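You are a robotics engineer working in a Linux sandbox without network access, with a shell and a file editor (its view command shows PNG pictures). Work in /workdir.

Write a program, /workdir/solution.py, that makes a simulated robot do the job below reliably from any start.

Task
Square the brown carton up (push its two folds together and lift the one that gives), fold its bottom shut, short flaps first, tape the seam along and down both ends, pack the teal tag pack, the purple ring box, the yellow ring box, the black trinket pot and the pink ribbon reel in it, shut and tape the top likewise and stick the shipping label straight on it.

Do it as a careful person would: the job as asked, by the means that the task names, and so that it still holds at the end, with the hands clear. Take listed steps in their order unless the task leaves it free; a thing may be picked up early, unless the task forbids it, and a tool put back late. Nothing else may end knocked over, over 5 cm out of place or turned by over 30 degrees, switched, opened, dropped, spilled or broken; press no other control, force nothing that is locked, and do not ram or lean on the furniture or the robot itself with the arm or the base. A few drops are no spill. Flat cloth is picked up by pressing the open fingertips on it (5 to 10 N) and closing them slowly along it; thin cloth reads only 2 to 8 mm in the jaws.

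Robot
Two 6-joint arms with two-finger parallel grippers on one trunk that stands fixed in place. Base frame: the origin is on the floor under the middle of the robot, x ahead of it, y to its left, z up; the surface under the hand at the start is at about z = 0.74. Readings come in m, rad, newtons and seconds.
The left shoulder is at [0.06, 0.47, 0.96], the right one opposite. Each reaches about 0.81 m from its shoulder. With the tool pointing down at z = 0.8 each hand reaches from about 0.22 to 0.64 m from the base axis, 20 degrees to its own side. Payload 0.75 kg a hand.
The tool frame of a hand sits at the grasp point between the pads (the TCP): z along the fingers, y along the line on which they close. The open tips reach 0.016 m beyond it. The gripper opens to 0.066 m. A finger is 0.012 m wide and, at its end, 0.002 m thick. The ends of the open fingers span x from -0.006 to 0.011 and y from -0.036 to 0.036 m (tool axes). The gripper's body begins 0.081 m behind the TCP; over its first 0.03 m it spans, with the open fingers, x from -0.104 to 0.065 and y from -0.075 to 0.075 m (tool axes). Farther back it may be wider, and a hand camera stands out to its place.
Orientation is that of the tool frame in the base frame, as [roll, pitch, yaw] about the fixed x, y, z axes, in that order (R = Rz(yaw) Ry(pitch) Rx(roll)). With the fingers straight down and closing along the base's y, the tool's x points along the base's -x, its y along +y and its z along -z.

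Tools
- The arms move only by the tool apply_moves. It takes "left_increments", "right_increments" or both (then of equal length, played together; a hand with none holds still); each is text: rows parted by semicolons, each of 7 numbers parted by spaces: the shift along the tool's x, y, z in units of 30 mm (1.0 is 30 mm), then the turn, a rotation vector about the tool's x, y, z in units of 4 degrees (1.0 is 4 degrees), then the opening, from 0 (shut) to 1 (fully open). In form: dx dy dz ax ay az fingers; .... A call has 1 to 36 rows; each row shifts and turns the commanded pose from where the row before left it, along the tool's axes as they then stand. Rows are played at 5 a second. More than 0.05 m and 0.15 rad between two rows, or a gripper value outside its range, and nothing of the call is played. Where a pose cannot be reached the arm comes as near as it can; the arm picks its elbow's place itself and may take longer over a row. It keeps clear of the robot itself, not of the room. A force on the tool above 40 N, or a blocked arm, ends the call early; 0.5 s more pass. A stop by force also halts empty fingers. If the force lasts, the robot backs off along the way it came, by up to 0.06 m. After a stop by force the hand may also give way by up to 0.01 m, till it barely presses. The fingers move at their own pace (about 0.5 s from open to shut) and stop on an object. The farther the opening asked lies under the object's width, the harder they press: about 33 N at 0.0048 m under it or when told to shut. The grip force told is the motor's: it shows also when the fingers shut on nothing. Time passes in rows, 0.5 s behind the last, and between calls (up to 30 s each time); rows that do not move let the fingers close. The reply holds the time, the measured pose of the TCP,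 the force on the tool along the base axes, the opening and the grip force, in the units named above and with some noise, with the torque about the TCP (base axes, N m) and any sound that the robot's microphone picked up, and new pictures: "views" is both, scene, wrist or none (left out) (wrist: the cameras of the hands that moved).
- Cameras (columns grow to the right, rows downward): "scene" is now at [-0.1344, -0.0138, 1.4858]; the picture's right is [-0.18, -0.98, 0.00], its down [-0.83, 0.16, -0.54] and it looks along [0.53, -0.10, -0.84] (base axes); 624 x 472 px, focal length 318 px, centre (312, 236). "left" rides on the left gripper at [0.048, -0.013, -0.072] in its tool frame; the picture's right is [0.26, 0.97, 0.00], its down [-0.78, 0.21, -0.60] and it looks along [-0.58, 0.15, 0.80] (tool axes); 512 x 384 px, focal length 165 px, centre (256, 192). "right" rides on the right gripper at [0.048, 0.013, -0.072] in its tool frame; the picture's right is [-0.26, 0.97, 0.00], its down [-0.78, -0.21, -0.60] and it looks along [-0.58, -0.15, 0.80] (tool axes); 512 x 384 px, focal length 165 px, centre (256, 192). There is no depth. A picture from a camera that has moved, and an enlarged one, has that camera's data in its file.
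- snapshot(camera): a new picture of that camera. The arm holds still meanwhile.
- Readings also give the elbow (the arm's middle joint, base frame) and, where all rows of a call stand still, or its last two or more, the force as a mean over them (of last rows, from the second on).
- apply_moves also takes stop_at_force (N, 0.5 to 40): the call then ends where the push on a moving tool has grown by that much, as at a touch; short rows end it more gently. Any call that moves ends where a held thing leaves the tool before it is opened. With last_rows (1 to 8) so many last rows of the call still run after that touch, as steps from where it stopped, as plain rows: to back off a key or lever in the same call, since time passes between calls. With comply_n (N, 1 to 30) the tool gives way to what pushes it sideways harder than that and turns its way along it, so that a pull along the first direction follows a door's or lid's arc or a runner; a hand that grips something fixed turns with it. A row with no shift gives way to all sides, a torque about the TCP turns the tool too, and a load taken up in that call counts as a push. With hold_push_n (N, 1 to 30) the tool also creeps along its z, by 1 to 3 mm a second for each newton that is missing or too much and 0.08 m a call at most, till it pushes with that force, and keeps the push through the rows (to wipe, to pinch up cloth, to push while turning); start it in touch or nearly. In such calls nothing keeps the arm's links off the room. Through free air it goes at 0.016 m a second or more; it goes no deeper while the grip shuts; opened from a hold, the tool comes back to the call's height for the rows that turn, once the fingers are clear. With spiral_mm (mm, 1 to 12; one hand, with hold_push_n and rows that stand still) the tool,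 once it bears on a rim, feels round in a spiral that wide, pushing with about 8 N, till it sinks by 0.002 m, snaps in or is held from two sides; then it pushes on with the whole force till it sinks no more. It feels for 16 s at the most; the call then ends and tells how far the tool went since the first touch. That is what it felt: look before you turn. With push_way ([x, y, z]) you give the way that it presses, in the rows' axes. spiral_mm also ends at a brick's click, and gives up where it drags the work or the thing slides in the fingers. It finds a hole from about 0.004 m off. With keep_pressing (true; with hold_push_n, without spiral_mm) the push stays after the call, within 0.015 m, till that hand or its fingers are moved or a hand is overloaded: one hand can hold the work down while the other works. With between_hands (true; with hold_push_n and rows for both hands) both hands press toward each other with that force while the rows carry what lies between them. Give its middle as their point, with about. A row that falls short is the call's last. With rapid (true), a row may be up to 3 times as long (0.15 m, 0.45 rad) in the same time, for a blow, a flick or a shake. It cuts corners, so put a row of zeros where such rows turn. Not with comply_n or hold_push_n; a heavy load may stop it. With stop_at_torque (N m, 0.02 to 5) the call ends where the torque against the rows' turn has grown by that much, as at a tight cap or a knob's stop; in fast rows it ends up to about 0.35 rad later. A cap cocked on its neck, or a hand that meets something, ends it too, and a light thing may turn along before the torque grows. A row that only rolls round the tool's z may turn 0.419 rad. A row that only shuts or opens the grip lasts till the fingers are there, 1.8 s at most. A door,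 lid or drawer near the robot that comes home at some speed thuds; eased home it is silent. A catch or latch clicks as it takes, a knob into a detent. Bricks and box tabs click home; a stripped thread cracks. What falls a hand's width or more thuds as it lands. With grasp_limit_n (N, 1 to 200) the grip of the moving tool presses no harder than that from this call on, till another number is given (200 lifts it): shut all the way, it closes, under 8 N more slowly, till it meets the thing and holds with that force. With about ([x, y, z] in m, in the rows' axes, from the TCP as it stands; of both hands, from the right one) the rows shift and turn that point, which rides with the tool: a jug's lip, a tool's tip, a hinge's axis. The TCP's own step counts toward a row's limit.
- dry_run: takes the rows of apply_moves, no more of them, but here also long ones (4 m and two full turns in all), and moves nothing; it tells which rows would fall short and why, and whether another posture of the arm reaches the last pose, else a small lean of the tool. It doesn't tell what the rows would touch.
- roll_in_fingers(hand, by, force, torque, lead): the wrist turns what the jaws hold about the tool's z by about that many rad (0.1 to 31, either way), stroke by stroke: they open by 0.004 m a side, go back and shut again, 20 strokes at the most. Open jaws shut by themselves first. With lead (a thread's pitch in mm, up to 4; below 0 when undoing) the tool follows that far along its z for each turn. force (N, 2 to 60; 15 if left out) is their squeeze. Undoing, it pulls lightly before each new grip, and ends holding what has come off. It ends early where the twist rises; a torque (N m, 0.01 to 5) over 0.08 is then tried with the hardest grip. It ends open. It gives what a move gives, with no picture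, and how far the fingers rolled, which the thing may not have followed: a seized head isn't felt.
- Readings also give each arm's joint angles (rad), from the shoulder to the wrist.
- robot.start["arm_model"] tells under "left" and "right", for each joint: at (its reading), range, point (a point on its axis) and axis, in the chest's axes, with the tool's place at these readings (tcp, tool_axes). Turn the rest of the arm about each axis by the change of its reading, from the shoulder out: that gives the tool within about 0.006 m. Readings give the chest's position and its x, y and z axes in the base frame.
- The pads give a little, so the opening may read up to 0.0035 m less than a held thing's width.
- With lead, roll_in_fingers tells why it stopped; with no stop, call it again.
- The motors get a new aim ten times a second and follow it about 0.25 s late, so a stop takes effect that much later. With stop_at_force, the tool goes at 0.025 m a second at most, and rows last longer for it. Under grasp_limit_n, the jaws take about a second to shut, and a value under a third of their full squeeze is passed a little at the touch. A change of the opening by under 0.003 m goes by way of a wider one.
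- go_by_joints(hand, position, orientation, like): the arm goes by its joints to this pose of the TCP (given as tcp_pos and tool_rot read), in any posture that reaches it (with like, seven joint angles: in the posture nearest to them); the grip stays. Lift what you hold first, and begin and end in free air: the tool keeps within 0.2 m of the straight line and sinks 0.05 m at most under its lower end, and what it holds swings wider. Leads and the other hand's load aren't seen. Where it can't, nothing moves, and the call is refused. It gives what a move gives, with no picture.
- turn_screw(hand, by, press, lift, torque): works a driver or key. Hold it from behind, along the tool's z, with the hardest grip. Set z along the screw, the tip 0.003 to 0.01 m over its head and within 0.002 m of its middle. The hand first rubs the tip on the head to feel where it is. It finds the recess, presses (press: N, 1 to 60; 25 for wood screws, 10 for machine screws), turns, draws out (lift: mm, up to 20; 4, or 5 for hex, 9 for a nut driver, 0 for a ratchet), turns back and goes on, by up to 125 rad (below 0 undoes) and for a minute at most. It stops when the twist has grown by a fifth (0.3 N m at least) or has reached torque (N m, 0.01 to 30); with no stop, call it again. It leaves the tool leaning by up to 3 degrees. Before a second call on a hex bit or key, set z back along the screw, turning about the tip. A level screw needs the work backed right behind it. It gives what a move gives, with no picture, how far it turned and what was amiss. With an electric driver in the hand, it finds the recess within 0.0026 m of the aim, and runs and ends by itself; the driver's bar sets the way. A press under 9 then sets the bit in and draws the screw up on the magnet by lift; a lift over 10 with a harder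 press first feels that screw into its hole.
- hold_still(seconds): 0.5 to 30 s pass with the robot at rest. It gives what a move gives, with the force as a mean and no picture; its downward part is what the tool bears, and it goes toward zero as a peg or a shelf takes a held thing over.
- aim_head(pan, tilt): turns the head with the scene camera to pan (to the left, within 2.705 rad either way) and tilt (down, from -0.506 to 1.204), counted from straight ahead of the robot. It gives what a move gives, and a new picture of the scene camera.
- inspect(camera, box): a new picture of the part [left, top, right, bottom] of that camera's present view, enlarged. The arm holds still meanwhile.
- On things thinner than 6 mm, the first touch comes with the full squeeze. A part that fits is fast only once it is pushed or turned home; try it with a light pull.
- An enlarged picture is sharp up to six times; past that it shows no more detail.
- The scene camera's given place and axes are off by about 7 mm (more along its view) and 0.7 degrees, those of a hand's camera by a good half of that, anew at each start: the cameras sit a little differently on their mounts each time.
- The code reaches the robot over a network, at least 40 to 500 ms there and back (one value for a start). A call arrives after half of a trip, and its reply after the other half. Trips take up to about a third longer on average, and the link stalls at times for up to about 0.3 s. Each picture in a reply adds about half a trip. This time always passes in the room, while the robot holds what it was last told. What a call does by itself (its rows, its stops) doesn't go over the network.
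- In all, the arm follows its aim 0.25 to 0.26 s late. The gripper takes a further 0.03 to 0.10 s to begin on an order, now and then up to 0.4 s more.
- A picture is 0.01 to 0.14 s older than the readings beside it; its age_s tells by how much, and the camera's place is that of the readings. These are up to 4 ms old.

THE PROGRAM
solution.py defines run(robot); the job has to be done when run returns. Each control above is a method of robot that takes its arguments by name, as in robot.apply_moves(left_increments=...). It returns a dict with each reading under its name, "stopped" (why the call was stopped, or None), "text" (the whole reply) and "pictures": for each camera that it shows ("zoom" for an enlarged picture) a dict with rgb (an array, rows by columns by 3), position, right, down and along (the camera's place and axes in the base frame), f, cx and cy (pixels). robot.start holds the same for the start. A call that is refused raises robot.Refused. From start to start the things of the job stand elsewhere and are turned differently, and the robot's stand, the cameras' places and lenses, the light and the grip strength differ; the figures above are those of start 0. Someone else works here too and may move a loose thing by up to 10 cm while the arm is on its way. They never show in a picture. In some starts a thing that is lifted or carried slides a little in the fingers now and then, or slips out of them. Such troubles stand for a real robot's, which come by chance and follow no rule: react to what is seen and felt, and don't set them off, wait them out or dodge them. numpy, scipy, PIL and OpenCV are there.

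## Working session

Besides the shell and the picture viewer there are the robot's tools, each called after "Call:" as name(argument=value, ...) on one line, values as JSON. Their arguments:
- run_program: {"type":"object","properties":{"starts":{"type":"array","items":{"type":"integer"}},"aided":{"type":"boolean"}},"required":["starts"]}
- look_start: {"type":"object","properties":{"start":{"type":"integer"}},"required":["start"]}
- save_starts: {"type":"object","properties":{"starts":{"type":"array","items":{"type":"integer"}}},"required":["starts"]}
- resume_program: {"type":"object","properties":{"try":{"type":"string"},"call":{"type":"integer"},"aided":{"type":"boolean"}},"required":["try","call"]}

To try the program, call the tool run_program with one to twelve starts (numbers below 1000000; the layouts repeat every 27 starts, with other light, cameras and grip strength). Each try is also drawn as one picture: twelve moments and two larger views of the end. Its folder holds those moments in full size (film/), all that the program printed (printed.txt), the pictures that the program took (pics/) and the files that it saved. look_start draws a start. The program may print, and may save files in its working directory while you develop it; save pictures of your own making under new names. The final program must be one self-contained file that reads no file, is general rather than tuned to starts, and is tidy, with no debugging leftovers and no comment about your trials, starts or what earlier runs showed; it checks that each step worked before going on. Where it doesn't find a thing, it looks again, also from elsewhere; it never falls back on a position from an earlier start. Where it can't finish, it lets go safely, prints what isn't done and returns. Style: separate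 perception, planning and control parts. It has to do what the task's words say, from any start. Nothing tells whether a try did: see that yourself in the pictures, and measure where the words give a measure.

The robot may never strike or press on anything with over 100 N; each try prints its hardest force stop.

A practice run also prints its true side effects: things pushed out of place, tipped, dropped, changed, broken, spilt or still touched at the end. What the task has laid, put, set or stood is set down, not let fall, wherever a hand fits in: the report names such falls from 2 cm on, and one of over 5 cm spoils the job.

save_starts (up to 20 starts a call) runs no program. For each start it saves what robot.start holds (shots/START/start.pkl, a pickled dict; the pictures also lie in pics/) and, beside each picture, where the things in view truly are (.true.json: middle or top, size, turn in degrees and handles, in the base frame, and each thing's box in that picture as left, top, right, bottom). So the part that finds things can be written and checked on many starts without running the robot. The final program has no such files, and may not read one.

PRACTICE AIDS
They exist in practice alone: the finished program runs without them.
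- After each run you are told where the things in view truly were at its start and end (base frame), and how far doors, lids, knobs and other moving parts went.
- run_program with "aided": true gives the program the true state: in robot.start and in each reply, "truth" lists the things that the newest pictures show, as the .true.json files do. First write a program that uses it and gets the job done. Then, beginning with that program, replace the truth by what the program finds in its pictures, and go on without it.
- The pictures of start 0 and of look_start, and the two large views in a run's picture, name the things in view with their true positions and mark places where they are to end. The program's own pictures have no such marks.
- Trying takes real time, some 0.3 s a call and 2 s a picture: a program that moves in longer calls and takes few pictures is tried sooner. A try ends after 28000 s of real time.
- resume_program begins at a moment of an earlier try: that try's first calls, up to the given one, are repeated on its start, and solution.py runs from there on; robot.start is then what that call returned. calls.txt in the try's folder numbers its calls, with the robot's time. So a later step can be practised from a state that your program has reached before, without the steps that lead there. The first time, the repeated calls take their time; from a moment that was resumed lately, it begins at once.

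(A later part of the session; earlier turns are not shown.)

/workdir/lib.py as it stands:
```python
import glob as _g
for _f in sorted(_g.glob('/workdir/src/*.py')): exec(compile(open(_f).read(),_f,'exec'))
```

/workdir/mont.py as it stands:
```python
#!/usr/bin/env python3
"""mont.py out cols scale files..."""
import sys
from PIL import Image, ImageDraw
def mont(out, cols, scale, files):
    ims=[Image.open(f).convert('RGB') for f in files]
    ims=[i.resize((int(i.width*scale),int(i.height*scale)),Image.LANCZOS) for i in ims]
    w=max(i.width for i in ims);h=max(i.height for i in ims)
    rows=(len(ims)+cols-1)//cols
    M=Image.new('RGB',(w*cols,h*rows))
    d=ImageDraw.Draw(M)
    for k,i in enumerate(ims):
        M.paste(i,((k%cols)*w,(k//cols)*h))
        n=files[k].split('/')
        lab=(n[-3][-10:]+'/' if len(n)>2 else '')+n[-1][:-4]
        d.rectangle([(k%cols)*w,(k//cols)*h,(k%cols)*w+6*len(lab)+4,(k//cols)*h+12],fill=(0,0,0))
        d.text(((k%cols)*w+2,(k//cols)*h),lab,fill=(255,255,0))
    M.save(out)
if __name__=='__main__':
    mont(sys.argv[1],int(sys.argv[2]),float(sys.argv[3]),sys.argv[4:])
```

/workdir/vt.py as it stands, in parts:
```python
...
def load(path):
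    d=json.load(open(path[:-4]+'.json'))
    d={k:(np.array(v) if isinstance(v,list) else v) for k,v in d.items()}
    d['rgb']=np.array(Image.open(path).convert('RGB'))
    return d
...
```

```bash
cd /workdir && for e in 22 23 26 27 28 33 35 36 34; do echo "#### e$e"; cat exp/e$e.py; done
```

```text
#### e22
def run(robot):
    d,eyes,st=begin(robot)
    C=trueflat(); G=Pose([0.445,-0.06,TABLE],np.column_stack([-Y,X,Z]))
    d.left.opening=d.right.opening=0
    def both(F,h): return {'left':lowtip(F.at(-0.06,0,h),axes(28,-60,-90)),'right':lowtip(F.at(0.11,0,h+0.004),axes(15,60,0))}
    up=both(C,0.2); lo=both(C,0.05)
    d.glide({h:[up[h],lo[h]] for h in HANDS}); d.go(both(C,0.02),speed=0.08)
    P={h:-9*Z for h in HANDS}
    d.move(both(C,0.008),speed=0.05); d.move(both(C,0.008),push=P); show(d,'press')
    d.move(both(G,0.008),push=P,speed=0.05,rest=1); show(d,'dragged')
    d.go(both(G,0.06)); show(d,'up')
    C=trueflat(); u,v=C.R[:,0],C.R[:,1]
    checkpoint(d,eyes,'drag',C=C)
    U=0.015; f,c=axes(45,12,0,v)
    def L(uu,vv,h): return lowtip(C.at(uu,vv,h),axes(42,-72,-90,v),0.04)
    def R(uu,vv,h): return tip(C.at(uu,vv,h),f,c,y=-0.033)
    def where(): return C.local(d.right.pose.at(0.0025,-0.033,0.016))
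    d.left.opening=0.04; d.right.opening=0.066
    print(chk('left',[L(0,0.015,0.01)]),chk('right',[R(U,-0.13,0.01)]))
    d.glide({'left':[L(-0.03,0.015,0.12),L(-0.01,0.015,0.05)],'right':[R(0.1,-0.135,0.12),R(U,-0.135,0.06)]})
    d.go({'right':R(U,-0.135,0.02),'left':L(-0.01,0.015,0.025)},speed=0.08)
    h=0.006
    d.go({'right':R(U,-0.135,h)},speed=0.04); print(where())
    d.move({'left':L(-0.01,0.015,0.009)},speed=0.05); d.move({'left':L(-0.01,0.015,0.009)},push={'left':-14*Z}); show(d,'pin',['left'])
    d.move({'right':R(U,-0.116,h)},speed=0.04); show(d,'in',['right']); print(where())
    def arc(th,r=0.07): return R(U,-0.045-r*math.cos(rad(th)),h+r*math.sin(rad(th)))
    def step(tag,P,**k):
        d.move({'right':P},speed=0.05,**k); print(tag,A('left bottom flap'),where(),d.right.force,(T('brown carton') or {}).get('centre'))
    step('up',[arc(10),arc(20),arc(30),arc(40)])
    step('down',[arc(25),arc(8)])
    step('deep',arc(8,0.06))
    step('up',[arc(25,0.06),arc(45,0.06),arc(60,0.06)])
    step('down',[arc(45,0.06),arc(25,0.065),arc(10,0.1)])
    d.go({'right':R(0.1,-0.14,0.1),'left':L(-0.03,0.015,0.1)}); show(d,'free')
    checkpoint(d,eyes,'bent',C=trueflat())
#### e23
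def run(robot):
    d,eyes,st=begin(robot)
    C=trueflat(); u,v=C.R[:,0],C.R[:,1]
    def L(uu,vv,h): return lowtip(C.at(uu,vv,h),axes(40,-30,-90,v))
    def R(uu,h,tau=32,vv=-0.04): return tip(C.at(uu,vv,h),*axes(tau,90,0,v),y=-0.033)
    def where(): return C.local(d.right.pose.at(0.0025,-0.033,0.016))
    d.left.opening=0; d.right.opening=0.066
    print(chk('left',[L(-0.04,-0.11,0.004)]),chk('right',[R(0.27,0.003),R(0.11,0.14,55)]))
    d.glide({'left':[L(-0.04,-0.135,0.12),L(-0.04,-0.135,0.05)],'right':[R(0.27,0.12),R(0.272,0.05)]})
    d.go({'left':L(-0.04,-0.135,0.015),'right':R(0.272,0.015)},speed=0.06)
    d.go({'left':L(-0.04,-0.128,0.007),'right':R(0.272,0.003)},speed=0.04); print(where())
    d.move({'left':[L(-0.04,-0.11,0.007),L(-0.04,-0.11,0.003)]},speed=0.04); d.move({'left':L(-0.04,-0.11,0.003)},push={'left':-16*Z}); show(d,'pin',['left'])
    d.move({'right':R(0.255,0.003)},speed=0.04); show(d,'in',['right']); print(where())
    checkpoint(d,eyes,'inC',C=C)
    def arc(t,r=0.145): return R(0.11+r*math.cos(rad(t)),0.003+r*math.sin(rad(t)),min(55,32+t/2))
    def step(tag,P,**k):
        d.move({'right':P},speed=0.05,**k); print(tag,A('left wall'),A('left bottom flap'),A('front bottom flap'),where(),d.right.force,[(T('brown carton') or {}).get(k) for k in ('centre','yaw','tilt')])
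    for t in (5,10,20,30): step(t,arc(t))
    step('back',[arc(20),arc(10),arc(3)])
    step('deep',arc(3,0.135))
    for t in (20,35,50): step(t,arc(t,0.135))
    eyes.zoom(C.at(0.05,-0.05,0.05),0.22); show(d,'look')
    checkpoint(d,eyes,'up',C=C)
    step('back',[arc(35,0.135),arc(20,0.135),arc(8,0.135)])
#### e26
def run(robot):
    d,eyes,st=begin(robot)
    C=trueflat(); u,v=C.R[:,0],C.R[:,1]
    def L(uu,vv,h): return lowtip(C.at(uu,vv,h),axes(40,-30,-90,v))
    def R(uu,h,tau=32,vv=-0.04): return tip(C.at(uu,vv,h),*axes(tau,90,0,v),y=-0.033)
    def arc(t,r=0.145): return R(0.11+r*math.cos(rad(t)),0.003+r*math.sin(rad(t)),min(55,32+t/2))
    d.move({'right':[arc(35,0.135),arc(20,0.135),arc(8,0.14),R(0.28,0.03,35)]},speed=0.06)
    d.go({'left':[L(-0.04,-0.14,0.015),L(-0.04,-0.14,0.06)],'right':R(0.28,0.08,10)})
    C=trueflat(); u,v=C.R[:,0],C.R[:,1]; t0=A('wall'); print(t0)
    def S(uu,h): return lowtip(C.at(uu,0,h),axes(35,-90,-90,v),0.066)
    def K(t,back=0,below=0.018):
        c=C.at(0.11+0.15*math.cos(rad(t))+0.003+back,0,0.005+0.15*math.sin(rad(t)))
        Rm=tool_axes(*axes(max(0,10-t/6),90,90,v)); return Pose(c-Rm@vec(0.009+0.3*below,0,0.016-below),Rm)
    d.left.opening=0.066
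    d.glide({'left':[S(-0.125,0.12),S(-0.125,0.05)],'right':[K(t0,0.015).shifted(0.05*Z)]})
    d.go({'left':S(-0.122,0.003),'right':K(t0,0.012)},speed=0.05)
    def step(ts,f=0):
        d.move({'left':S(-0.112,0.002),'right':[K(t) for t in ts]},speed=0.06,push={'left':f*u,'right':-f*u}); print(ts,A('wall'))
    step([t0],3); step([t0+5,30,45],5); step([60,75,84],2); step([75,60,45,30],0)
    d.go({'left':[S(-0.125,0.01),S(-0.13,0.15)],'right':[K(30,0.02),K(30,0.02).shifted(0.08*Z)]})
    C=trueflat(); t0=A('wall'); print(t0,C)
    checkpoint(d,eyes,'sq')
    S0=lying(C,t0); r=0.046
    P0=Pose((S0@held(t0,-1,0,r,0)).p+0.002*Z,(S0@held(t0,-1,28,r,0)).R)
    pre=P0.shifted(-0.05*C.R[:,1]+0.004*Z); hi=pre.shifted(0.07*Z)
    def post(P): return max(ARMS['right'].postures(P),key=lambda q:q[4])
    print(np.degrees([post(hi),post(pre),post(P0)]).round())
    d.right.opening=0.05
    d.glide({'right':post(hi),'left':PARKED*MIRROR['left']}); show(d,'hi',['right'])
    d.go({'right':pre}); show(d,'pre',['right'])
    d.go({'right':P0},speed=0.05); show(d,'P0',['right'])
    far=C.at(0,0.12,0)
    def tilted(a): return Pose(P0.turned(C.R[:,0],-rad(a),far).p,P0.R)
    d.move({'right':[(tilted(4),0.03),(tilted(9),0.016),(tilted(14),0.007),(tilted(16),0)]},speed=0.08,rest=2); show(d,'grip',['right'])
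    checkpoint(d,eyes,'pinch',C=C,t0=t0)
    cen=vec(0.41,-0.095,0); c0=S0.at(0,0,.12)
    for tilt,yaw,k in ((30,-20,.2),(45,-45,.4),(60,-65,.6),(75,-80,.8),(90,-90,1)):
        S=raised(C,t0,tilt,yaw,c0+(cen-c0)*k+vec(0,-0.03,0)*math.sin(math.pi*k)).shifted(0.008*Z)
        d.move({'right':S@held(t0,-1,3,r,0)},speed=0.1); show(d,'t%d'%tilt,['right']); print(T('brown carton'))
    S=Pose(vec(*cen[:2],TABLE))
    d.move({'right':S@held(t0,-1,3,r,0)},speed=0.05); show(d,'down',['right']); print(T('brown carton'))
    checkpoint(d,eyes,'stand',C=C,t0=t0)
#### e27
def run(robot):
    d,eyes,st=begin(robot)
    C=trueflat(); t0=A('wall')
    S0=lying(C,t0); r=0.046
    P0=Pose((S0@held(t0,-1,0,r,0)).p+0.002*Z,(S0@held(t0,-1,33,r,0)).R)
    pre=P0.shifted(-0.037*C.R[:,1]+0.004*Z); hi=pre.shifted(0.07*Z)
    def post(P): return max(ARMS['right'].postures(P),key=lambda q:q[4])
    print(np.degrees([post(hi),post(pre),post(P0)]).round())
    d.right.opening=0.05
    d.glide({'right':post(hi),'left':PARKED*MIRROR['left']}); show(d,'hi',['right'])
    d.go({'right':pre}); show(d,'pre',['right'])
    d.go({'right':P0},speed=0.05); show(d,'P0',['right'])
    far=C.at(0,0.12,0)
    def tilted(a): return Pose(P0.turned(C.R[:,0],-rad(a),far).p,P0.R)
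    d.move({'right':[(tilted(4),0.03),(tilted(9),0.016),(tilted(14),0.007),(tilted(16),0)]},speed=0.08,rest=2); show(d,'grip',['right'])
    checkpoint(d,eyes,'pinch',C=C,t0=t0)
    cen=vec(0.41,-0.095,0); c0=S0.at(0,0,.12)
    for tilt,yaw,k in ((30,-20,.2),(45,-45,.4),(60,-65,.6),(75,-80,.8),(90,-90,1)):
        S=raised(C,t0,tilt,yaw,c0+(cen-c0)*k+vec(0,-0.03,0)*math.sin(math.pi*k)).shifted(0.008*Z)
        d.move({'right':S@held(t0,-1,3,r,0)},speed=0.1); show(d,'t%d'%tilt,['right']); print(T('brown carton'))
    S=Pose(vec(*cen[:2],TABLE))
    d.move({'right':S@held(t0,-1,3,r,0)},speed=0.05); show(d,'down',['right']); print(T('brown carton'))
    checkpoint(d,eyes,'stand',C=C,t0=t0)
#### e28
def run(robot):
    d,eyes,st=begin(robot)
    f=T('brown carton')['centre']; b=T('brown carton back wall')['centre']; t0=A('wall')
    S=Pose(vec((f[0]+b[0])/2,(f[1]+b[1])/2,TABLE+0.003)); r=0.046
    def Lp(th,sp): return S@held(th,1,sp,r,18,-0.02)
    def Rp(th,sp): return S@held(th,-1,sp,r,0)
    d.move({'right':Rp(t0,3)}); show(d,'r',['right'])
    P0=Pose(Lp(t0,4).p,Lp(t0,28).R)
    d.left.opening=0.05
    d.glide({'left':[P0.shifted(vec(-0.03,0.1,0.08)),P0.shifted(0.055*Z)]}); show(d,'hi',['left'])
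    d.go({'left':P0.shifted(0.04*Z)}); d.go({'left':P0},speed=0.06); show(d,'P0')
    d.move({'left':[(Pose(Lp(t0,s).p,P0.R),o) for s,o in ((10,0.03),(17,0.015),(23,0.006),(25,0))],'right':[Rp(t0,s) for s in (10,17,23,25)]},rest=2); show(d,'grip')
    checkpoint(d,eyes,'two',S=S,t0=t0)
    for th in (50,70,90,110,130,145,160,170):
        d.move({'left':Lp(th,25),'right':Rp(th,25)},speed=0.05); show(d,'th%d'%th)
    eyes.zoom(S.at(0,0,0.18),0.25)
    checkpoint(d,eyes,'flat',S=S)
    for th in (150,130,110,90):
        d.move({'left':Lp(th,25),'right':Rp(th,25)},speed=0.05); show(d,'th%d'%th)
    checkpoint(d,eyes,'back',S=S)
    d.move({'left':[Lp(90,10),(Lp(90,10),0.04)],'right':[Rp(90,10),(Rp(90,10),0.04)]},rest=2); show(d,'open')
    d.go({'left':Lp(90,10).shifted(vec(0,0.02,0.08)),'right':Rp(90,10).shifted(vec(0,-0.02,0.08))}); show(d,'up')
    checkpoint(d,eyes,'square',S=S)
#### e33
def run(robot):
    d,eyes,st=begin(robot)
    S=st['S']; r=0.046
    def say(tag): print(tag,angs(),d.left.force.round(),d.right.force.round(),[LAST['brown carton inside'][k] for k in ('top','yaw')])
    def Lp(th,sp): return S@held(th,1,sp,r,18,-0.02)
    def Rp(th,sp): return S@held(th,-1,sp,r,0)
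    S=Pose(vec(0.365,-0.10,TABLE+0.004))
    d.move({'left':Lp(90,25),'right':Rp(90,25)},speed=0.06)
    d.move({'left':[Lp(90,a) for a in (40,55,68,70,72)],'right':[Rp(90,a) for a in (40,55,68,85,102)]},rest=12); say('splay')
    d.move({'left':[Lp(90,55),Lp(90,40),(Lp(90,40),0.04)],'right':[Rp(90,78),Rp(90,58),(Rp(90,58),0.04)]},rest=2); say('open')
    d.go({h:P.shifted(-0.06*P.R[:,2]) for h,P in (('left',Lp(90,40)),('right',Rp(90,58)))}); say('up')
    checkpoint(d,eyes,'splayed')
    S=truebox()
    d.left.opening=d.right.opening=0
    d.glide({h:shortpose(S,h,0.035,0.11) for h in HANDS})
    d.go({h:shortpose(S,h,0.035,0.055) for h in HANDS})
    def arc(*angles,**k): d.move({h:[shortarc(S,h,a) for a in angles] for h in HANDS},speed=0.08,**k)
    arc(0,20,40,60,80,100,115,127,rest=15); say(127); arc(105,85,65,45); say('rest')
    d.go({h:shortpose(S,h,-0.01,0.10,tau=30) for h in HANDS})
    checkpoint(d,eyes,'short')
    S=truebox()
    d.left.opening=0.066
    out=longarc(S,'left',-45).shifted(0.03*S.R[:,1])
    d.glide({'left':[out.shifted(vec(0,0.02,0.09)),out],'right':post('right',brace(S,-0.10,0.05,tau=56))})
    d.go({'left':out,'right':brace(S,-0.04,0.03,tau=56)}); show(d,'over')
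    checkpoint(d,eyes,'over',S=S)
    for dep,gap in ((0,0.015),(0.02,0.008),(0.035,0.002)): d.move({'right':brace(S,dep,gap,tau=56)},speed=0.05); say(dep)
    for a in ((-40,-20),(0,),(20,),(40,),(55,),(66,)):
        d.move({'left':[longarc(S,'left',b) for b in a]},speed=0.06); say(a)
    eyes.zoom(S.at(0,0,0.16),0.16)
    checkpoint(d,eyes,'held',S=S)
    d.call('hold_still',seconds=2)
    d.move({'left':[longarc(S,'left',b) for b in (55,40)]},speed=0.06); say('eased')
    d.move({'right':brace(S,0.0,0.04,tau=56)},speed=0.06); say('R out')
    d.go({'right':brace(S,-0.09,0.12,tau=56)}); say('R out')
    eyes.zoom(S.at(0,0,0.16),0.16)
    checkpoint(d,eyes,'first',S=S)
#### e35
def run(robot):
    d,eyes,st=begin(robot)
    def say(tag): print(tag,angs(),d.left.force.round(),d.right.force.round(),round(d.right.width*1000,1),d.reading['right_grasp_force'],[LAST['brown carton inside'][k] for k in ('top','yaw')])
    S=truebox()
    d.left.opening=d.right.opening=0.066
    out=longarc(S,'left',-45).shifted(0.03*S.R[:,1])
    hi=wedge(S,66)[0].shifted(0.05*Z)
    d.glide({'left':[out.shifted(vec(0,0.02,0.09)),out],'right':[hi.shifted(0.05*Z),hi]})
    d.go({'left':out,'right':wedge(S,66)[0].shifted(0.025*Z)}); say('over')
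    checkpoint(d,eyes,'over',S=S)
    d.move({'right':(wedge(S,66)[0],0.066)},speed=0.05); say(66)
    for a in (74,82,90,96): d.move({'right':wedge(S,a,wide=0.003)},speed=0.03,rest=2); say(a)
    eyes.zoom(S.at(0,0,0.16),0.13)
    checkpoint(d,eyes,'wedge',S=S)
    for a in ((-40,-20,0),(20,40),(55,),(70,),(85,)):
        d.move({'left':[longarc(S,'left',b) for b in a]},speed=0.06); say(a)
    d.move({'left':longarc(S,'left',90)},speed=0.06,push={'left':-14*Z}); say('L down')
    eyes.zoom(S.at(0,0,0.16),0.13)
    checkpoint(d,eyes,'first',S=S)
#### e36
def run(robot):
    d,eyes,st=begin(robot)
    def say(tag): print(tag,angs(),d.left.force.round(),d.right.force.round(),round(d.right.width*1000,1),round(d.right.opening*1000,1),'tipz %.4f'%(d.right.pose.at(0,0,0.016)[2]-0.905),[LAST['brown carton inside'][k] for k in ('top','yaw')])
    S=st['S']; F={'right':-8*Z}
    def W(z): return wedge(S,90,0)[0].shifted(z*Z)
    d.move({'right':(W(-0.003),0.060)},speed=0.04); say(0)
    d.move({'right':(W(-0.005),0.060)},speed=0.04,push=F,rest=1); say(0)
    for z,w in ((-0.016,0.053),(-0.027,0.047),(-0.036,0.047)): d.move({'right':(W(z),w)},speed=0.03,rest=1,push=F); say(z)
    eyes.zoom(S.at(0,0,0.16),0.13)
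    checkpoint(d,eyes,'wedge',S=S)
    if A('left bottom flap')<84: return
    for a in ((-40,-20,0),(20,40),(55,),(70,),(85,)):
        d.move({'left':[longarc(S,'left',b) for b in a]},speed=0.06); say(a)
    d.move({'left':longarc(S,'left',90)},speed=0.06,push={'left':-14*Z}); say('L down')
    eyes.zoom(S.at(0,0,0.16),0.13)
    checkpoint(d,eyes,'first',S=S)
#### e34
def run(robot):
    d,eyes,st=begin(robot)
    S=st['S']
    def say(tag): print(tag,angs(),d.left.force.round(),d.right.force.round(),[LAST['brown carton inside'][k] for k in ('top','yaw')])
    def W(z): return wedge(S,90,0)[0].shifted(z*Z)
    d.grip('right',0.02); d.go({'right':W(0.08)}); say('R out')
    S=truebox()
    d.right.opening=0.066
    out=longarc(S,'right',-62).shifted(-0.03*S.R[:,1])
    d.glide({'right':[out.shifted(0.08*Z),out]}); d.go({'right':out}); say('R ready')
    for a in ((-60,-40,-20,0),(20,40),(60,75)):
        d.move({'right':[longarc(S,'right',b) for b in a]},speed=0.07); say(a)
    d.move({'right':longarc(S,'right',90)},speed=0.06,push={'right':-12*Z}); say('R down')
    S=truebox(); checkpoint(d,eyes,'both',S=S)
    d.go({'left':[longarc(S,'left',70),longarc(S,'left',45),longarc(S,'left',35).shifted(0.03*Z),straddle(S,-0.075,0.06)]}); say('L up')
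    d.move({'left':straddle(S,-0.075,0.0)},speed=0.06); say('L on')
    d.move({'left':straddle(S,-0.075,0.0)},push={'left':-22*Z}); say('L press')
    d.go({'right':longarc(S,'right',90).shifted(vec(0,-0.05,0.06))}); say('R off')
    eyes.zoom(S.at(0,0,0.16),0.16)
    park(d,['right'])
    eyes.zoom(vec(0.53,-0.42,0.76),0.2); eyes.look('scene')
    checkpoint(d,eyes,'shut',S=truebox())
    print(T('red tape gun'))
    G=truegun(Pose([.677,-.467,.769])); print(gs(G)); P=G@GRIP
    M=ARMS['right']; q=min(M.postures(P),key=lambda q:abs(q[3])); print(np.degrees(q))
    def stiff(p):
        w=optimize.least_squares(lambda a:M.tool(np.r_[a,q[3:]]).p-p,q[:3]).x; return np.r_[w,q[3:]]
    d.glide({'right':[stiff(P.p+vec(-0.02,0,0.12)),stiff(P.p+vec(-0.01,0,0.04))]}); show(d,'pre',['right']); print(np.degrees(d.right.joints))
    d.glide({'right':q},speed=0.06); show(d,'at',['right']); print(np.degrees(d.right.joints))
    d.grip('right',0); show(d,'grip',['right'])
    hold=d.right.pose.inv()@truegun(G); print(GRIP.inv(),hold)
    d.glide({'right':[stiff(P.p+0.05*Z),stiff(P.p+0.15*Z)]},speed=0.08); show(d,'lift',['right'])
    hold=d.right.pose.inv()@truegun(d.right.pose@hold); print(hold)
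    checkpoint(d,eyes,'gun',S=truebox(),G=G,hold=hold)
```

```bash
cd /workdir && for e in 37 43 44 45 46 47; do echo "#### e$e"; cat exp/e$e.py; done; cat geo.py; ls runs/066_start0
```

```text
#### e37
def run(robot):
    d,eyes,st=begin(robot)
    S=st['S']; G=Pose([.6725,-.4727,.769],turn(Z,rad(-2))); P=G@GRIP
    M=ARMS['right']; q=min(M.postures(P),key=lambda q:abs(q[3])); print(np.degrees(q))
    def stiff(p):
        w=optimize.least_squares(lambda a:M.tool(np.r_[a,q[3:]]).p-p,q[:3]).x; return np.r_[w,q[3:]]
    d.glide({'right':[stiff(P.p+vec(-0.02,0,0.12)),stiff(P.p+vec(-0.01,0,0.04))]}); show(d,'pre',['right']); print(np.degrees(d.right.joints))
    d.glide({'right':q},speed=0.06); show(d,'at',['right']); print(np.degrees(d.right.joints))
    d.grip('right',0); show(d,'grip',['right'])
    d.glide({'right':[stiff(P.p+0.05*Z),stiff(P.p+0.15*Z)]},speed=0.08); show(d,'lift',['right'])
    eyes.zoom(P.p+vec(0.05,0,0.15),0.2); eyes.look('right')
    hold=GRIP.inv(); g=truegun(d.right.pose@hold); print(T('red tape gun'))
    if g: hold=d.right.pose.inv()@g; print(GRIP.inv(),hold)
    up=gunpose(S,0.03,0.23,285).shifted(-0.2*Y)
    d.glide({'right':up@hold.inv()}); show(d,'up',['right'])
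    keep(eyes.zoom(up.at(-0.1,0.03,0),0.2),'gun_scene'); keep(eyes.look('right'),'gun_right')
    g=truegun(d.right.pose@hold)
    if g: hold=d.right.pose.inv()@g; print(hold)
    checkpoint(d,eyes,'gun',S=S,G=G,hold=hold)
#### e43
def run(robot):
    d,eyes,st=begin(robot)
    S=st['S']@Pose((-0.0035,-0.007,0)); t=Taper(d,S,st['hold']); c=0.165
    t.step(0.1255,-0.05,270,0,0)
    t.step(0.1255,-0.05,270,-9,0,rest=2); t.step(0.1255,-0.004,270,-9,0,speed=0.025)
    t.step(0.128,0.0,270,0,0)
    t.step(0.126,0.026,272,0,0)
    t.step(0.095,0.026,272,0,0)
    t.step(0.095,0.0155,272,0,-8,rest=1)
    t.step(0.112,0.0155,272,0,-8)
    t.step(0.03,0.0155,280,-2,-8)
    up=straddle(S,-0.075,0.05)
    d.go({'left':[up,up.shifted(vec(-0.03,0.12,0.02))]})
    t.step(0.01,0.0155,290,-2,-8); t.step(0.005,0.0155,325,0,-7); t.step(-0.045,0.0155,320,-2,-8)
    d.go({'left':[pin(S,0.05,0.06).shifted(0.05*Y),pin(S,0.05,0.02)]}); d.move({'left':pin(S,0.05,0)},speed=0.04,push={'left':-20*Z})
    t.step(-0.08,0.0155,314,-2,-8); t.step(-0.125,0.0155,318,-2,-8); t.step(-0.135,0.008,322,-2,-4); t.step(-0.13,-0.003,327,0,0); t.step(-0.126,-0.003,327,7,0)
    t.step(-0.125,-0.025,327,7,-1); t.step(-0.125,-0.048,327,7,-1)
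    eyes.zoom(S.at(-0.08,0,c),0.1)
    checkpoint(d,eyes,'low',S=S,hold=st['hold'],G=st['G'])
    for g in (318,312,307,303): t.step(-0.125,-0.048,g,4,0); print(np.degrees(d.right.joints).round())
    t.step(-0.127,-0.06,303,4,0)
    t.step(-0.15,-0.06,310); t.step(-0.17,-0.04,320)
    d.move({'right':t.G(-0.17,-0.02,325).shifted(-0.08*Y)},push={'right':5*Z},speed=0.05); t.say('away')
    eyes.zoom(S.at(-0.1,0,c-0.02),0.12)
    d.go({'left':pin(S,0.05,0.06).shifted(0.1*Y)}); show(d,'free')
    eyes.zoom(S.at(0,0,c),0.13)
    checkpoint(d,eyes,'taped',S=S,hold=st['hold'],G=st['G'])
    P=Pose(S.at(0.16,0.12,0.2),tool_axes(vec(0.45,-0.6,-0.65),vec(-0.6,-0.8,0.3)))
    for k in (1,-1):
        Q=Pose(P.p,tool_axes(P.R[:,2],k*np.cross(P.R[:,2],vec(1,0.3,0))))
        print(Q.R[:,0],chk('left',[Q]))
        if Q.R[0,0]>0: d.glide({'left':Q}); eyes.look('left')
#### e44
def clasp(B, hand, pitch, gap=0.0, tau=60):
    """open finger tips on the middle of a long wall; B has its origin amid the walls"""
    e = 1 if hand == 'left' else -1
    return B @ tip(vec(0, e * (0.0785 + gap), 0), *axes(tau, -90 * e, -90), x=0.008).turned(Y, rad(pitch), np.zeros(3))
def run(robot):
    d,eyes,st=begin(robot)
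    S=st['S']; t=Taper(d,S,st['hold']); G=st['G']; P=G@GRIP
    M=ARMS['right']; q=min(M.postures(P),key=lambda q:abs(q[3]))
    def stiff(p):
        w=optimize.least_squares(lambda a:M.tool(np.r_[a,q[3:]]).p-p,q[:3]).x; return np.r_[w,q[3:]]
    d.move({'right':t.G(-0.12,0.08,322).shifted(-0.15*Y)},push={'right':5*Z})
    d.glide({'right':[stiff(P.p+0.17*Z),stiff(P.p+0.04*Z)],'left':PARKED*MIRROR['left']}); show(d,'over',['right']); print(T('red tape gun'))
    d.glide({'right':stiff(P.p+0.002*Z)},speed=0.04); show(d,'down',['right']); print(T('red tape gun'))
    d.grip('right',0.05); print(T('red tape gun'))
    d.glide({'right':[stiff(P.p+vec(-0.01,0,0.04)),stiff(P.p+vec(-0.02,0,0.14))]}); show(d,'off',['right']); print(T('red tape gun'))
    checkpoint(d,eyes,'gunback',G=G)
    S=truebox(); B=S@Pose((-0.0035,0,0.12))
    d.left.opening=d.right.opening=0.066
    def both(B,pitch,gap=0): return {h:clasp(B,h,pitch,gap) for h in HANDS}
    def say(tag): print(tag,d.left.force.round(),d.right.force.round(),{k:(T('brown carton') or {}).get(k) for k in ('centre','yaw','tilt')},angs(),*[l[:80] for l in d.reading['text'].split('\n') if 'hear' in l])
    d.glide({h:[ARMS[h].start_for([p.shifted(z*Z)]+[clasp(B,h,a) for a in (-30,0,40)]) for z in (0.1,0)] for h,p in both(B,-50,0.04).items()}); show(d,'beside')
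    for k,(lift,drop,y) in enumerate(((0.06,0.1135,-0.11),(0.025,0.052,-0.11))):
        ey=B.R[:,1]; F={'left':-7*ey,'right':7*ey}
        d.go(both(B,-50,0.012)); d.move(both(B,-50),speed=0.04); d.move(both(B,-50),push=F,rest=1); say('grip')
        E=Pose((0.36,y,TABLE+drop)); top=B.p[2]+lift
        def at(a): 
            m=B.toward(E,a/90); return Pose((*m.p[:2],top),m.R)
        d.move(both(at(0),-50),push=F,speed=0.08); say('up')
        d.move({h:[clasp(at(a),h,a-50) for a in range(15,91,15)] for h in HANDS},push=F); say('turned')
        d.move(both(E,40),push=F,speed=0.06,rest=1); say('down')
        d.go(both(E,40,0.03),speed=0.08); say('off')
        B=E
        if k==0: d.go({h:[clasp(B,h,a,0.03) for a in (15,-15,-50)] for h in HANDS})
    d.go({h:p.shifted(0.12*Z) for h,p in both(B,30,0.05).items()}); say('away')
    eyes.zoom(B.p,0.2); print(T('brown carton inside'))
    checkpoint(d,eyes,'over',G=G)
#### e45
def run(robot):
    d,eyes,st=begin(robot)
    def say(tag): print(tag,angs(),d.left.force.round(),d.right.force.round(),[LAST['brown carton inside'][k] for k in ('top','yaw')],*[l[:80] for l in d.reading['text'].split('\n') if 'hear' in l])
    S=upbox(eyes)
    d.left.opening=d.right.opening=0
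    d.glide({h:shortpose(S,h,-0.022,0.12,crease=0.091) for h in HANDS})
    d.go({h:shortpose(S,h,-0.022,0.055,crease=0.091,tau=24) for h in HANDS}); say('in')
    def arc(*angles,**k): d.move({h:[outarc(S,h,a) for a in angles] for h in HANDS},speed=0.08,**k)
    arc(0,20,40,60,75,rest=5); say('out'); arc(55,35,15)
    d.go({h:shortpose(S,h,0.0,0.13,crease=0.091,tau=24) for h in HANDS}); say('rest')
    S=upbox(eyes); r=0.046
    def Lp(sp): return S@held(90,1,sp,r,0,-0.04,c=0.094)
    def Rp(sp): return S@held(90,-1,sp,r,0,c=0.094)
    Pn={'left':Lp,'right':Rp}; P0={h:Pose(f(4).p,f(28).R) for h,f in Pn.items()}
    d.left.opening=d.right.opening=0.05
    d.glide({h:P.shifted(0.065*Z+0.02*(1 if h=='left' else -1)*Y) for h,P in P0.items()})
    d.go({h:P.shifted(0.04*Z) for h,P in P0.items()}); d.go(P0,speed=0.06); say('P0')
    d.move({h:[(Pose(f(s).p,P0[h].R),o) for s,o in ((10,0.03),(17,0.015),(23,0.006),(25,0))] for h,f in Pn.items()},rest=2); show(d,'grip')
    d.move({h:f(45) for h,f in Pn.items()})
    S=S.shifted(0.075*Z)
    d.move({h:f(45) for h,f in Pn.items()},speed=0.08); say('moved')
    d.move({'left':[Lp(a) for a in (65,85,106)],'right':[Rp(a) for a in (65,85,102)]},rest=12); say('splay')
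    d.move({'left':[Lp(74),Lp(54)],'right':[Rp(78),Rp(58)]}); S=Pose((0.365,-0.22,TABLE+0.03)); d.move({'left':Lp(56),'right':Rp(56)}); S=S.shifted(-0.029*Z); d.move({'left':[Lp(54),(Lp(54),0.04)],'right':[Rp(58),(Rp(58),0.04)]},speed=0.06,rest=2); say('open')
    d.go({h:P.shifted(-0.06*P.R[:,2]) for h,P in (('left',Lp(54)),('right',Rp(58)))}); say('up')
    d.glide({h:[d.arms[h].aim.shifted(0.06*Z),PARKED*MIRROR[h]] for h in HANDS})
    eyes.zoom(vec(0.4,-0.05,0.78),0.3)
    checkpoint(d,eyes,'open',G=st['G'])
    relay=Pose((0.32,-0.02,TABLE))
    for name,(h,w,x,y,tilt) in GOODS.items():
        eyes.look('scene'); t=T(name)
        c=vec(*t['centre'][:2],TABLE+0.008); yaw=rad(t['yaw'])
        opts=[Pose(c,turn(Z,yaw+k*math.pi/2)) for k in ((0,2) if 'tag' in name else range(4))]
        if 'tag' in name and t['size'][0]>t['size'][1]: opts=[o.turned(Z,math.pi/2) for o in opts]
        F=max(opts,key=lambda o:-o.R[:,1]@unit(c-ARMS['left'].shoulder))
        P=nip(F,h,-25); Q=nip(relay,h,-25)
        d.left.opening=0.066
        d.glide({'left':[ARMS['left'].start_for([P.shifted(z*Z),P.toward(Q,0.5),Q]) for z in (0.12,0.05)]}); d.go({'left':P.shifted(0.03*Z)}); d.go({'left':P},speed=0.06); print(d.grip('left',0))
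        d.move({'left':[P.shifted(0.07*Z),Q.shifted(0.08*Z)]}); d.go({'left':Q.shifted(0.02*Z)}); d.move({'left':Q},speed=0.05); d.grip('left',0.066)
        d.go({'left':[Q.shifted(0.06*Z)]}); park(d,['left'])
        S=upbox(eyes); t=T(name); F=Pose((*t['centre'][:2],TABLE)); ln=15*np.sign(y)
        P=nip(F,h,ln); slot=S@Pose((x,y,0.008+0.003+0.025*math.sin(rad(tilt))),turn(Y,-np.sign(x)*rad(tilt))); Q=nip(slot,h,ln)
        d.right.opening=0.066
        hi=P.turned(X,rad(10)-rad(ln)).shifted(0.18*Z); d.glide({'right':[hi,P.shifted(0.06*Z)]}); d.go({'right':P.shifted(0.03*Z)}); d.go({'right':P},speed=0.06); w=d.grip('right',0); print(w)
        def above(z): return Q.shifted(z*Z-z*vec(0.2*np.sign(x),0.08*np.sign(y),0))
        d.go({'right':[P.shifted(0.05*Z),hi,above(0.18),above(0.06)]}); d.move({'right':[above(0.03),Q]},speed=0.05); show(d,'set',['right'])
        d.grip('right',w+0.009); d.go({'right':[above(0.05),above(0.17)]}); t=T(name); print(t and (S.local(t['centre']).round(3),t['yaw'],t.get('tilt'))); say(name)
    park(d); eyes.zoom(S.at(0,0,0.05),0.15)
    checkpoint(d,eyes,'packed',G=st['G'])
#### e46
def run(robot):
    d,eyes,st=begin(robot)
    relay=Pose((0.32,-0.02,TABLE)); name='yellow ring box'; h,w,x,y,tilt=GOODS[name]
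    S=upbox(eyes); F=Pose((0.362,-0.096,TABLE)); P=nip(F,h,-50); Q=nip(relay,h,-50); d.left.opening=0.066
    d.glide({'left':[ARMS['left'].start_for([P.shifted(z*(Z+Y)),Q]) for z in (0.12,0.05)]}); d.go({'left':P.shifted(0.03*(Y+0.5*Z))}); d.go({'left':P},speed=0.06); print(d.grip('left',0))
    d.move({'left':[P.shifted(0.015*Z),Q.shifted(0.015*Z),Q]},speed=0.07); d.grip('left',0.066); d.go({'left':[Q.shifted(0.07*(Z+Y))]}); park(d,['left'])
    S=upbox(eyes); t=T(name); F=Pose((*t['centre'][:2],TABLE)); ln=-15
    P=nip(F,h,ln); slot=S@Pose((x,y,0.008+0.003+0.025*math.sin(rad(tilt))),turn(Y,-np.sign(x)*rad(tilt))); Q=nip(slot,h,ln); d.right.opening=0.066
    hi=P.turned(X,rad(10)-rad(ln)).shifted(0.18*Z); d.glide({'right':[hi,P.shifted(0.06*Z)]}); d.go({'right':P.shifted(0.03*Z)}); d.go({'right':P},speed=0.06); w=d.grip('right',0); print(w)
    def above(z): return Q.shifted(z*Z-z*vec(0.2*np.sign(x),0.08*np.sign(y),0))
    d.go({'right':[P.shifted(0.05*Z),hi,above(0.18),above(0.06)]}); d.move({'right':[above(0.03),Q]},speed=0.05); show(d,'set',['right'])
    d.grip('right',w+0.009); d.go({'right':[above(0.05),above(0.17)]}); park(d)
    keep(eyes.zoom(S.at(0,0,0.05),0.15),'packed')
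    checkpoint(d,eyes,'packed',G=st['G'])
    eyes.look('scene'); t=T('shipping label'); print(t)
    Lb=Pose(t['centre'],turn(Z,wrap(rad(t['yaw']+90))))
    keep(eyes.zoom(Lb.p,0.08),'label')
    def N(back,up=0,tau=66,o=0.024): return Lb@tip(vec(-0.057+0.012-back,0,up),*axes(tau,0,0),x=0.001)
    print(chk('left',[N(0.05),N(0)]),N(0).R.round(2))
    d.left.opening=0.024
    d.glide({'left':[N(0.06,0.1),N(0.05,0.01)]}); eyes.look('left')
    d.go({'left':N(0.025,0.0)},speed=0.05); d.go({'left':N(0)},speed=0.04); show(d,'at',['left']); eyes.look('left'); eyes.zoom(Lb.p,0.08)
    checkpoint(d,eyes,'atlabel',G=st['G'],Lb=Lb)
    d.grip('left',0); show(d,'grip',['left']); eyes.look('left')
    for b,u in ((0.02,0.002),(0.06,0.005),(0.12,0.02),(0.12,0.08)):
        d.move({'left':N(b,u)},speed=0.05); show(d,'pull',['left']); print(T('shipping label')); eyes.look('left')
    eyes.zoom(Lb.at(-0.1,0,0.05),0.12)
#### e47
def run(robot):
    d,eyes,st=begin(robot)
    for n,p,r in (('carton',(.45,-.18,.74),.27),('goods',(.42,.17,.76),.2),('gun',(.55,-.5,.76),.2),('label',(.62,.16,.81),.14)):
        keep(eyes.zoom(vec(*p),r),n)
    keep(eyes.look('scene'),'scene')
    pickle.dump(dict(LAST),open('truth.pkl','wb'))
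"""offline clearance model"""
from lib import *
def boxpts(x,y,z,n=4): return np.array([[a,b,c] for a in np.linspace(*x,n) for b in np.linspace(*y,n) for c in np.linspace(*z,n)])
def handpts(opening):
    g=opening/2; P=[]; N=[]
    for s in (-1,1):
        for t in np.linspace(0,1,8):
            z=0.016-0.068*t
            for x in (-0.006-0.023*t,0.008+0.021*t):
                for y in (0,0.002+min(0.024,0.026*t)): P.append([x,s*(g+y),z]); N.append('finger')
        for p in boxpts((-0.029,0.029),(s*g,s*(g+0.026)),(-0.075,-0.052),2): P.append(p); N.append('finger')
    for n,b in (('rail',((-.025,.025),(-.076,.076),(-.10,-.075))),('d405',((-.12,-.07),(-.021,.021),(-.135,-.093))),('arm405',((-.07,-.02),(-.012,.012),(-.125,-.10))),('cube',((.04,.062),(-.022,.022),(-.097,-.072))),('motor',((-.04,.025),(-.025,.025),(-.135,-.10))),('wrist',((-.035,.035),(-.035,.035),(-.235,-.135)))):
        for p in boxpts(*b): P.append(p); N.append(n)
    return np.array(P),np.array(N)
def world(hand,pose,opening):
    P,N=handpts(opening); W=pose.at(P); q=ARMS[hand].solve(pose)
    if q is not None:
        el,wr,_=ARMS[hand].links(q); F=np.array([el+(wr-el)*t+o for t in np.linspace(0.3,1,8) for o in np.r_[np.eye(3),-np.eye(3)]*0.03])
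        W=np.r_[W,F]; N=np.r_[N,['fore']*len(F)]
    return W,N
def boxdist(W,F,half):
    e=np.abs(F.local(W))-half; return np.linalg.norm(np.maximum(e,0),axis=1)+np.minimum(e.max(1),0)
PLATE=(Pose([-0.3,0,0.4]),vec(0.478,1,0.433))
def report(hand,pose,opening=0.0,boxes={},tag='',skip=()):
    W,N=world(hand,pose,opening); q=ARMS[hand].solve(pose); out=[]
    for n,(F,h) in dict(plate=PLATE,table=(Pose([0.6,0,0.64]),vec(0.38,1,0.1)),**boxes).items():
        dd=boxdist(W,F,h); m=~np.isin(N,skip) if n!='plate' else np.ones(len(N),bool)
        if n=='table': m=N!='finger'
        k=np.where(m)[0][dd[m].argmin()]
        if dd[k]<0.04: out.append('%s/%s %d'%(n,N[k],dd[k]*1000))
    print(tag,hand[0],None if q is None else (np.degrees(q).round(0).astype(int).tolist(),round(float(ARMS[hand].margin(q)),2)),*out,sep=' | ')
def between(Pl,ol,Pr,orr):
    A,Na=world('left',Pl,ol); B,Nb=world('right',Pr,orr); D=np.linalg.norm(A[:,None]-B[None],axis=2); i,j=np.unravel_index(D.argmin(),D.shape); return round(D.min()*1000),str(Na[i]),str(Nb[j])
def tube(C,th,T=0.0034):
    """panels of the lying carton at wall angle th (deg): name -> (frame, half sizes), walls and flaps together"""
    t=rad(th); e=vec(math.cos(t),0,math.sin(t)); n=vec(-math.sin(t),0,math.cos(t)); A=vec(-.11,0,T); B=vec(.11,0,T); Rw=np.column_stack([e,Y,n])
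    return {'left':(C@Pose(A+.075*e+T/2*n,Rw),vec(.075,.12,T/2)),'right':(C@Pose(B+.075*e-T/2*n,Rw),vec(.075,.12,T/2)),'back':(C@Pose(A+.15*e+.11*X+T/2*Z),vec(.11,.12,T/2))}
def clear(hand,pose,opening,boxes,skip=()):
    W,N=world(hand,pose,opening); m=~np.isin(N,skip); out={}
    for n,(F,h) in boxes.items():
        dd=boxdist(W[m],F,h); out[n]=(round(dd.min()*1000),str(N[m][dd.argmin()]))
    return out
def tube2(C,th,fl=0,T=0.0034):
    """like tube, with the left bottom flap bent outward by fl deg"""
    b=tube(C,th); F,h=b['left']; H=F@Pose([0,-.045,0],turn(X,-rad(fl)))
    b['left']=(F@Pose([0,.0375,0]),vec(.075,.0825,T/2)); b['flap']=(H@Pose([0,-.0375,0]),vec(.075,.0375,T/2)); return b
def score(hand,P,opening,boxes={},need=0.008):
    q=ARMS[hand].solve(P)
    if q is None: return -9,'reach',None
    W,N=world(hand,P,opening); s={'joint':ARMS[hand].margin(q)/0.15*need,'q4':(abs(q[4])-0.2)/0.15*need,'plate':boxdist(W,*PLATE).min(),'table':W[N!='finger',2].min()-0.74}
    for n,(F,h,*x) in boxes.items(): s[n]=boxdist(W,F,h).min()+(x[0] if x else 0)
    k=min(s,key=s.get); return s[k],k,q
def axes(tau,psi,roll,base=X):
    """fingers lean tau toward heading psi; roll 0 = closing in the vertical plane (y forward-up)"""
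    w=turn(Z,rad(psi))@base; f=w*math.sin(rad(tau))-Z*math.cos(rad(tau)); return f,turn(f,rad(roll))@(w*math.cos(rad(tau))+Z*math.sin(rad(tau)))
calls.txt
carton.pic
carton.png
ck_cal.pkl
film
film.png
goods.pic
goods.png
gun.pic
gun.png
label.pic
label.png
pics
printed.txt
scene.pic
scene.png
solution.py
truth.pkl
```

```bash
cd /workdir && python3 mont.py tmp/m.png 4 0.75 runs/066_start{0,1,2,4,6,10,11,12}/carton.png && python3 mont.py tmp/m2.png 4 0.75 runs/066_start{0,1,2,4,6,10,11,12}/goods.png && python3 - <<'E'
import pickle
t=pickle.load(open('runs/066_start0/truth.pkl','rb'))
for k,v in t.items(): print(k,{a:b for a,b in v.items() if a!='name'})
E
```

```text
brown carton {'centre': [0.386, -0.152, 0.742], 'size': [0.22, 0.091, 0.004], 'yaw': -96.0, 'tilt': 0, 'foot_top_z': [0.74, 0.743]}
teal tag pack {'centre': [0.49, 0.112, 0.76], 'size': [0.075, 0.045, 0.024], 'yaw': -90.0, 'tilt': 0, 'foot_top_z': [0.748, 0.772]}
brown carton inside {'top': [0.346, -0.148, 0.818], 'size': [0.208, 0.138], 'yaw': -96.0}
purple ring box {'centre': [0.319, 0.162, 0.768], 'size': [0.051, 0.051, 0.04], 'yaw': -90.0, 'tilt': 0, 'foot_top_z': [0.748, 0.788]}
yellow ring box {'centre': [0.319, 0.062, 0.768], 'size': [0.051, 0.051, 0.04], 'yaw': -90.0, 'tilt': 0, 'foot_top_z': [0.748, 0.788]}
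black trinket pot {'centre': [0.406, 0.162, 0.771], 'size': [0.049, 0.049, 0.046], 'yaw': -90.0, 'tilt': 0, 'foot_top_z': [0.748, 0.794]}
pink ribbon reel {'centre': [0.406, 0.062, 0.761], 'size': [0.052, 0.052, 0.026], 'yaw': -90.0, 'tilt': 0, 'foot_top_z': [0.748, 0.774]}
shipping label {'centre': [0.627, 0.111, 0.815], 'size': [0.076, 0.114, 0.0], 'yaw': -84.0, 'tilt': 0, 'foot_top_z': [0.814, 0.816]}
black work board {'centre': [0.404, 0.112, 0.744], 'size': [0.2, 0.25, 0.008], 'yaw': -90.0, 'tilt': 0, 'foot_top_z': [0.74, 0.748]}
brown carton left wall {'centre': [0.389, -0.117, 0.748], 'moves': 'turns', 'axis': [-0.99, 0.11, 0.0], 'pivot': [0.381, -0.192, 0.749], 'now': 2.0, 'shut_open': [90.0, 0.0]}
brown carton back wall {'centre': [0.37, -0.301, 0.751], 'moves': 'turns', 'axis': [-0.99, 0.11, 0.0], 'pivot': [0.358, -0.411, 0.749], 'now': 178.0, 'shut_open': [90.0, 0.0]}
brown carton front bottom flap {'centre': [0.302, -0.143, 0.742], 'handles': [[0.276, -0.105, 0.742]], 'moves': 'turns', 'axis': [0.11, 0.99, 0.0], 'pivot': [0.34, -0.147, 0.742], 'now': 0.0, 'shut_open': [90.0, 0.0]}
brown carton left bottom flap {'centre': [0.31, -0.109, 0.748], 'handles': [[0.278, -0.129, 0.749]], 'moves': 'turns', 'axis': [-0.11, -0.99, 0.03], 'pivot': [0.348, -0.113, 0.748], 'now': 0.0, 'shut_open': [90.0, 0.0]}
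brown carton back bottom flap {'centre': [0.286, -0.292, 0.751], 'handles': [[0.253, -0.325, 0.751]], 'moves': 'turns', 'axis': [-0.11, -0.99, 0.0], 'pivot': [0.324, -0.296, 0.751], 'now': 0.0, 'shut_open': [90.0, 0.0]}
brown carton front top flap {'centre': [0.469, -0.161, 0.742], 'handles': [[0.499, -0.164, 0.742]], 'moves': 'turns', 'axis': [-0.11, -0.99, 0.0], 'pivot': [0.431, -0.157, 0.742], 'now': 0.0, 'shut_open': [90.0, 0.0]}
brown carton left top flap {'centre': [0.469, -0.126, 0.748], 'handles': [[0.498, -0.129, 0.748]], 'moves': 'turns', 'axis': [0.11, 0.99, -0.03], 'pivot': [0.431, -0.122, 0.748], 'now': 0.0, 'shut_open': [90.0, 0.0]}
brown carton back top flap {'centre': [0.453, -0.31, 0.751], 'handles': [[0.483, -0.313, 0.751]], 'moves': 'turns', 'axis': [0.11, 0.99, 0.0], 'pivot': [0.415, -0.306, 0.751], 'now': 0.0, 'shut_open': [90.0, 0.0]}
yellow t-shirt {'centre': [0.586, 0.3, 0.773], 'corners': [[0.493, 0.32, 0.758], [0.664, 0.205, 0.751], [0.691, 0.276, 0.743], [0.581, 0.411, 0.748]], 'top_z': 0.854}
red tape gun {'centre': [0.499, -0.544, 0.769], 'size': [0.307, 0.125, 0.058], 'yaw': 0.0, 'tilt': 0, 'foot_top_z': [0.74, 0.798], 'handles': [[0.406, -0.562, 0.769]]}
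```

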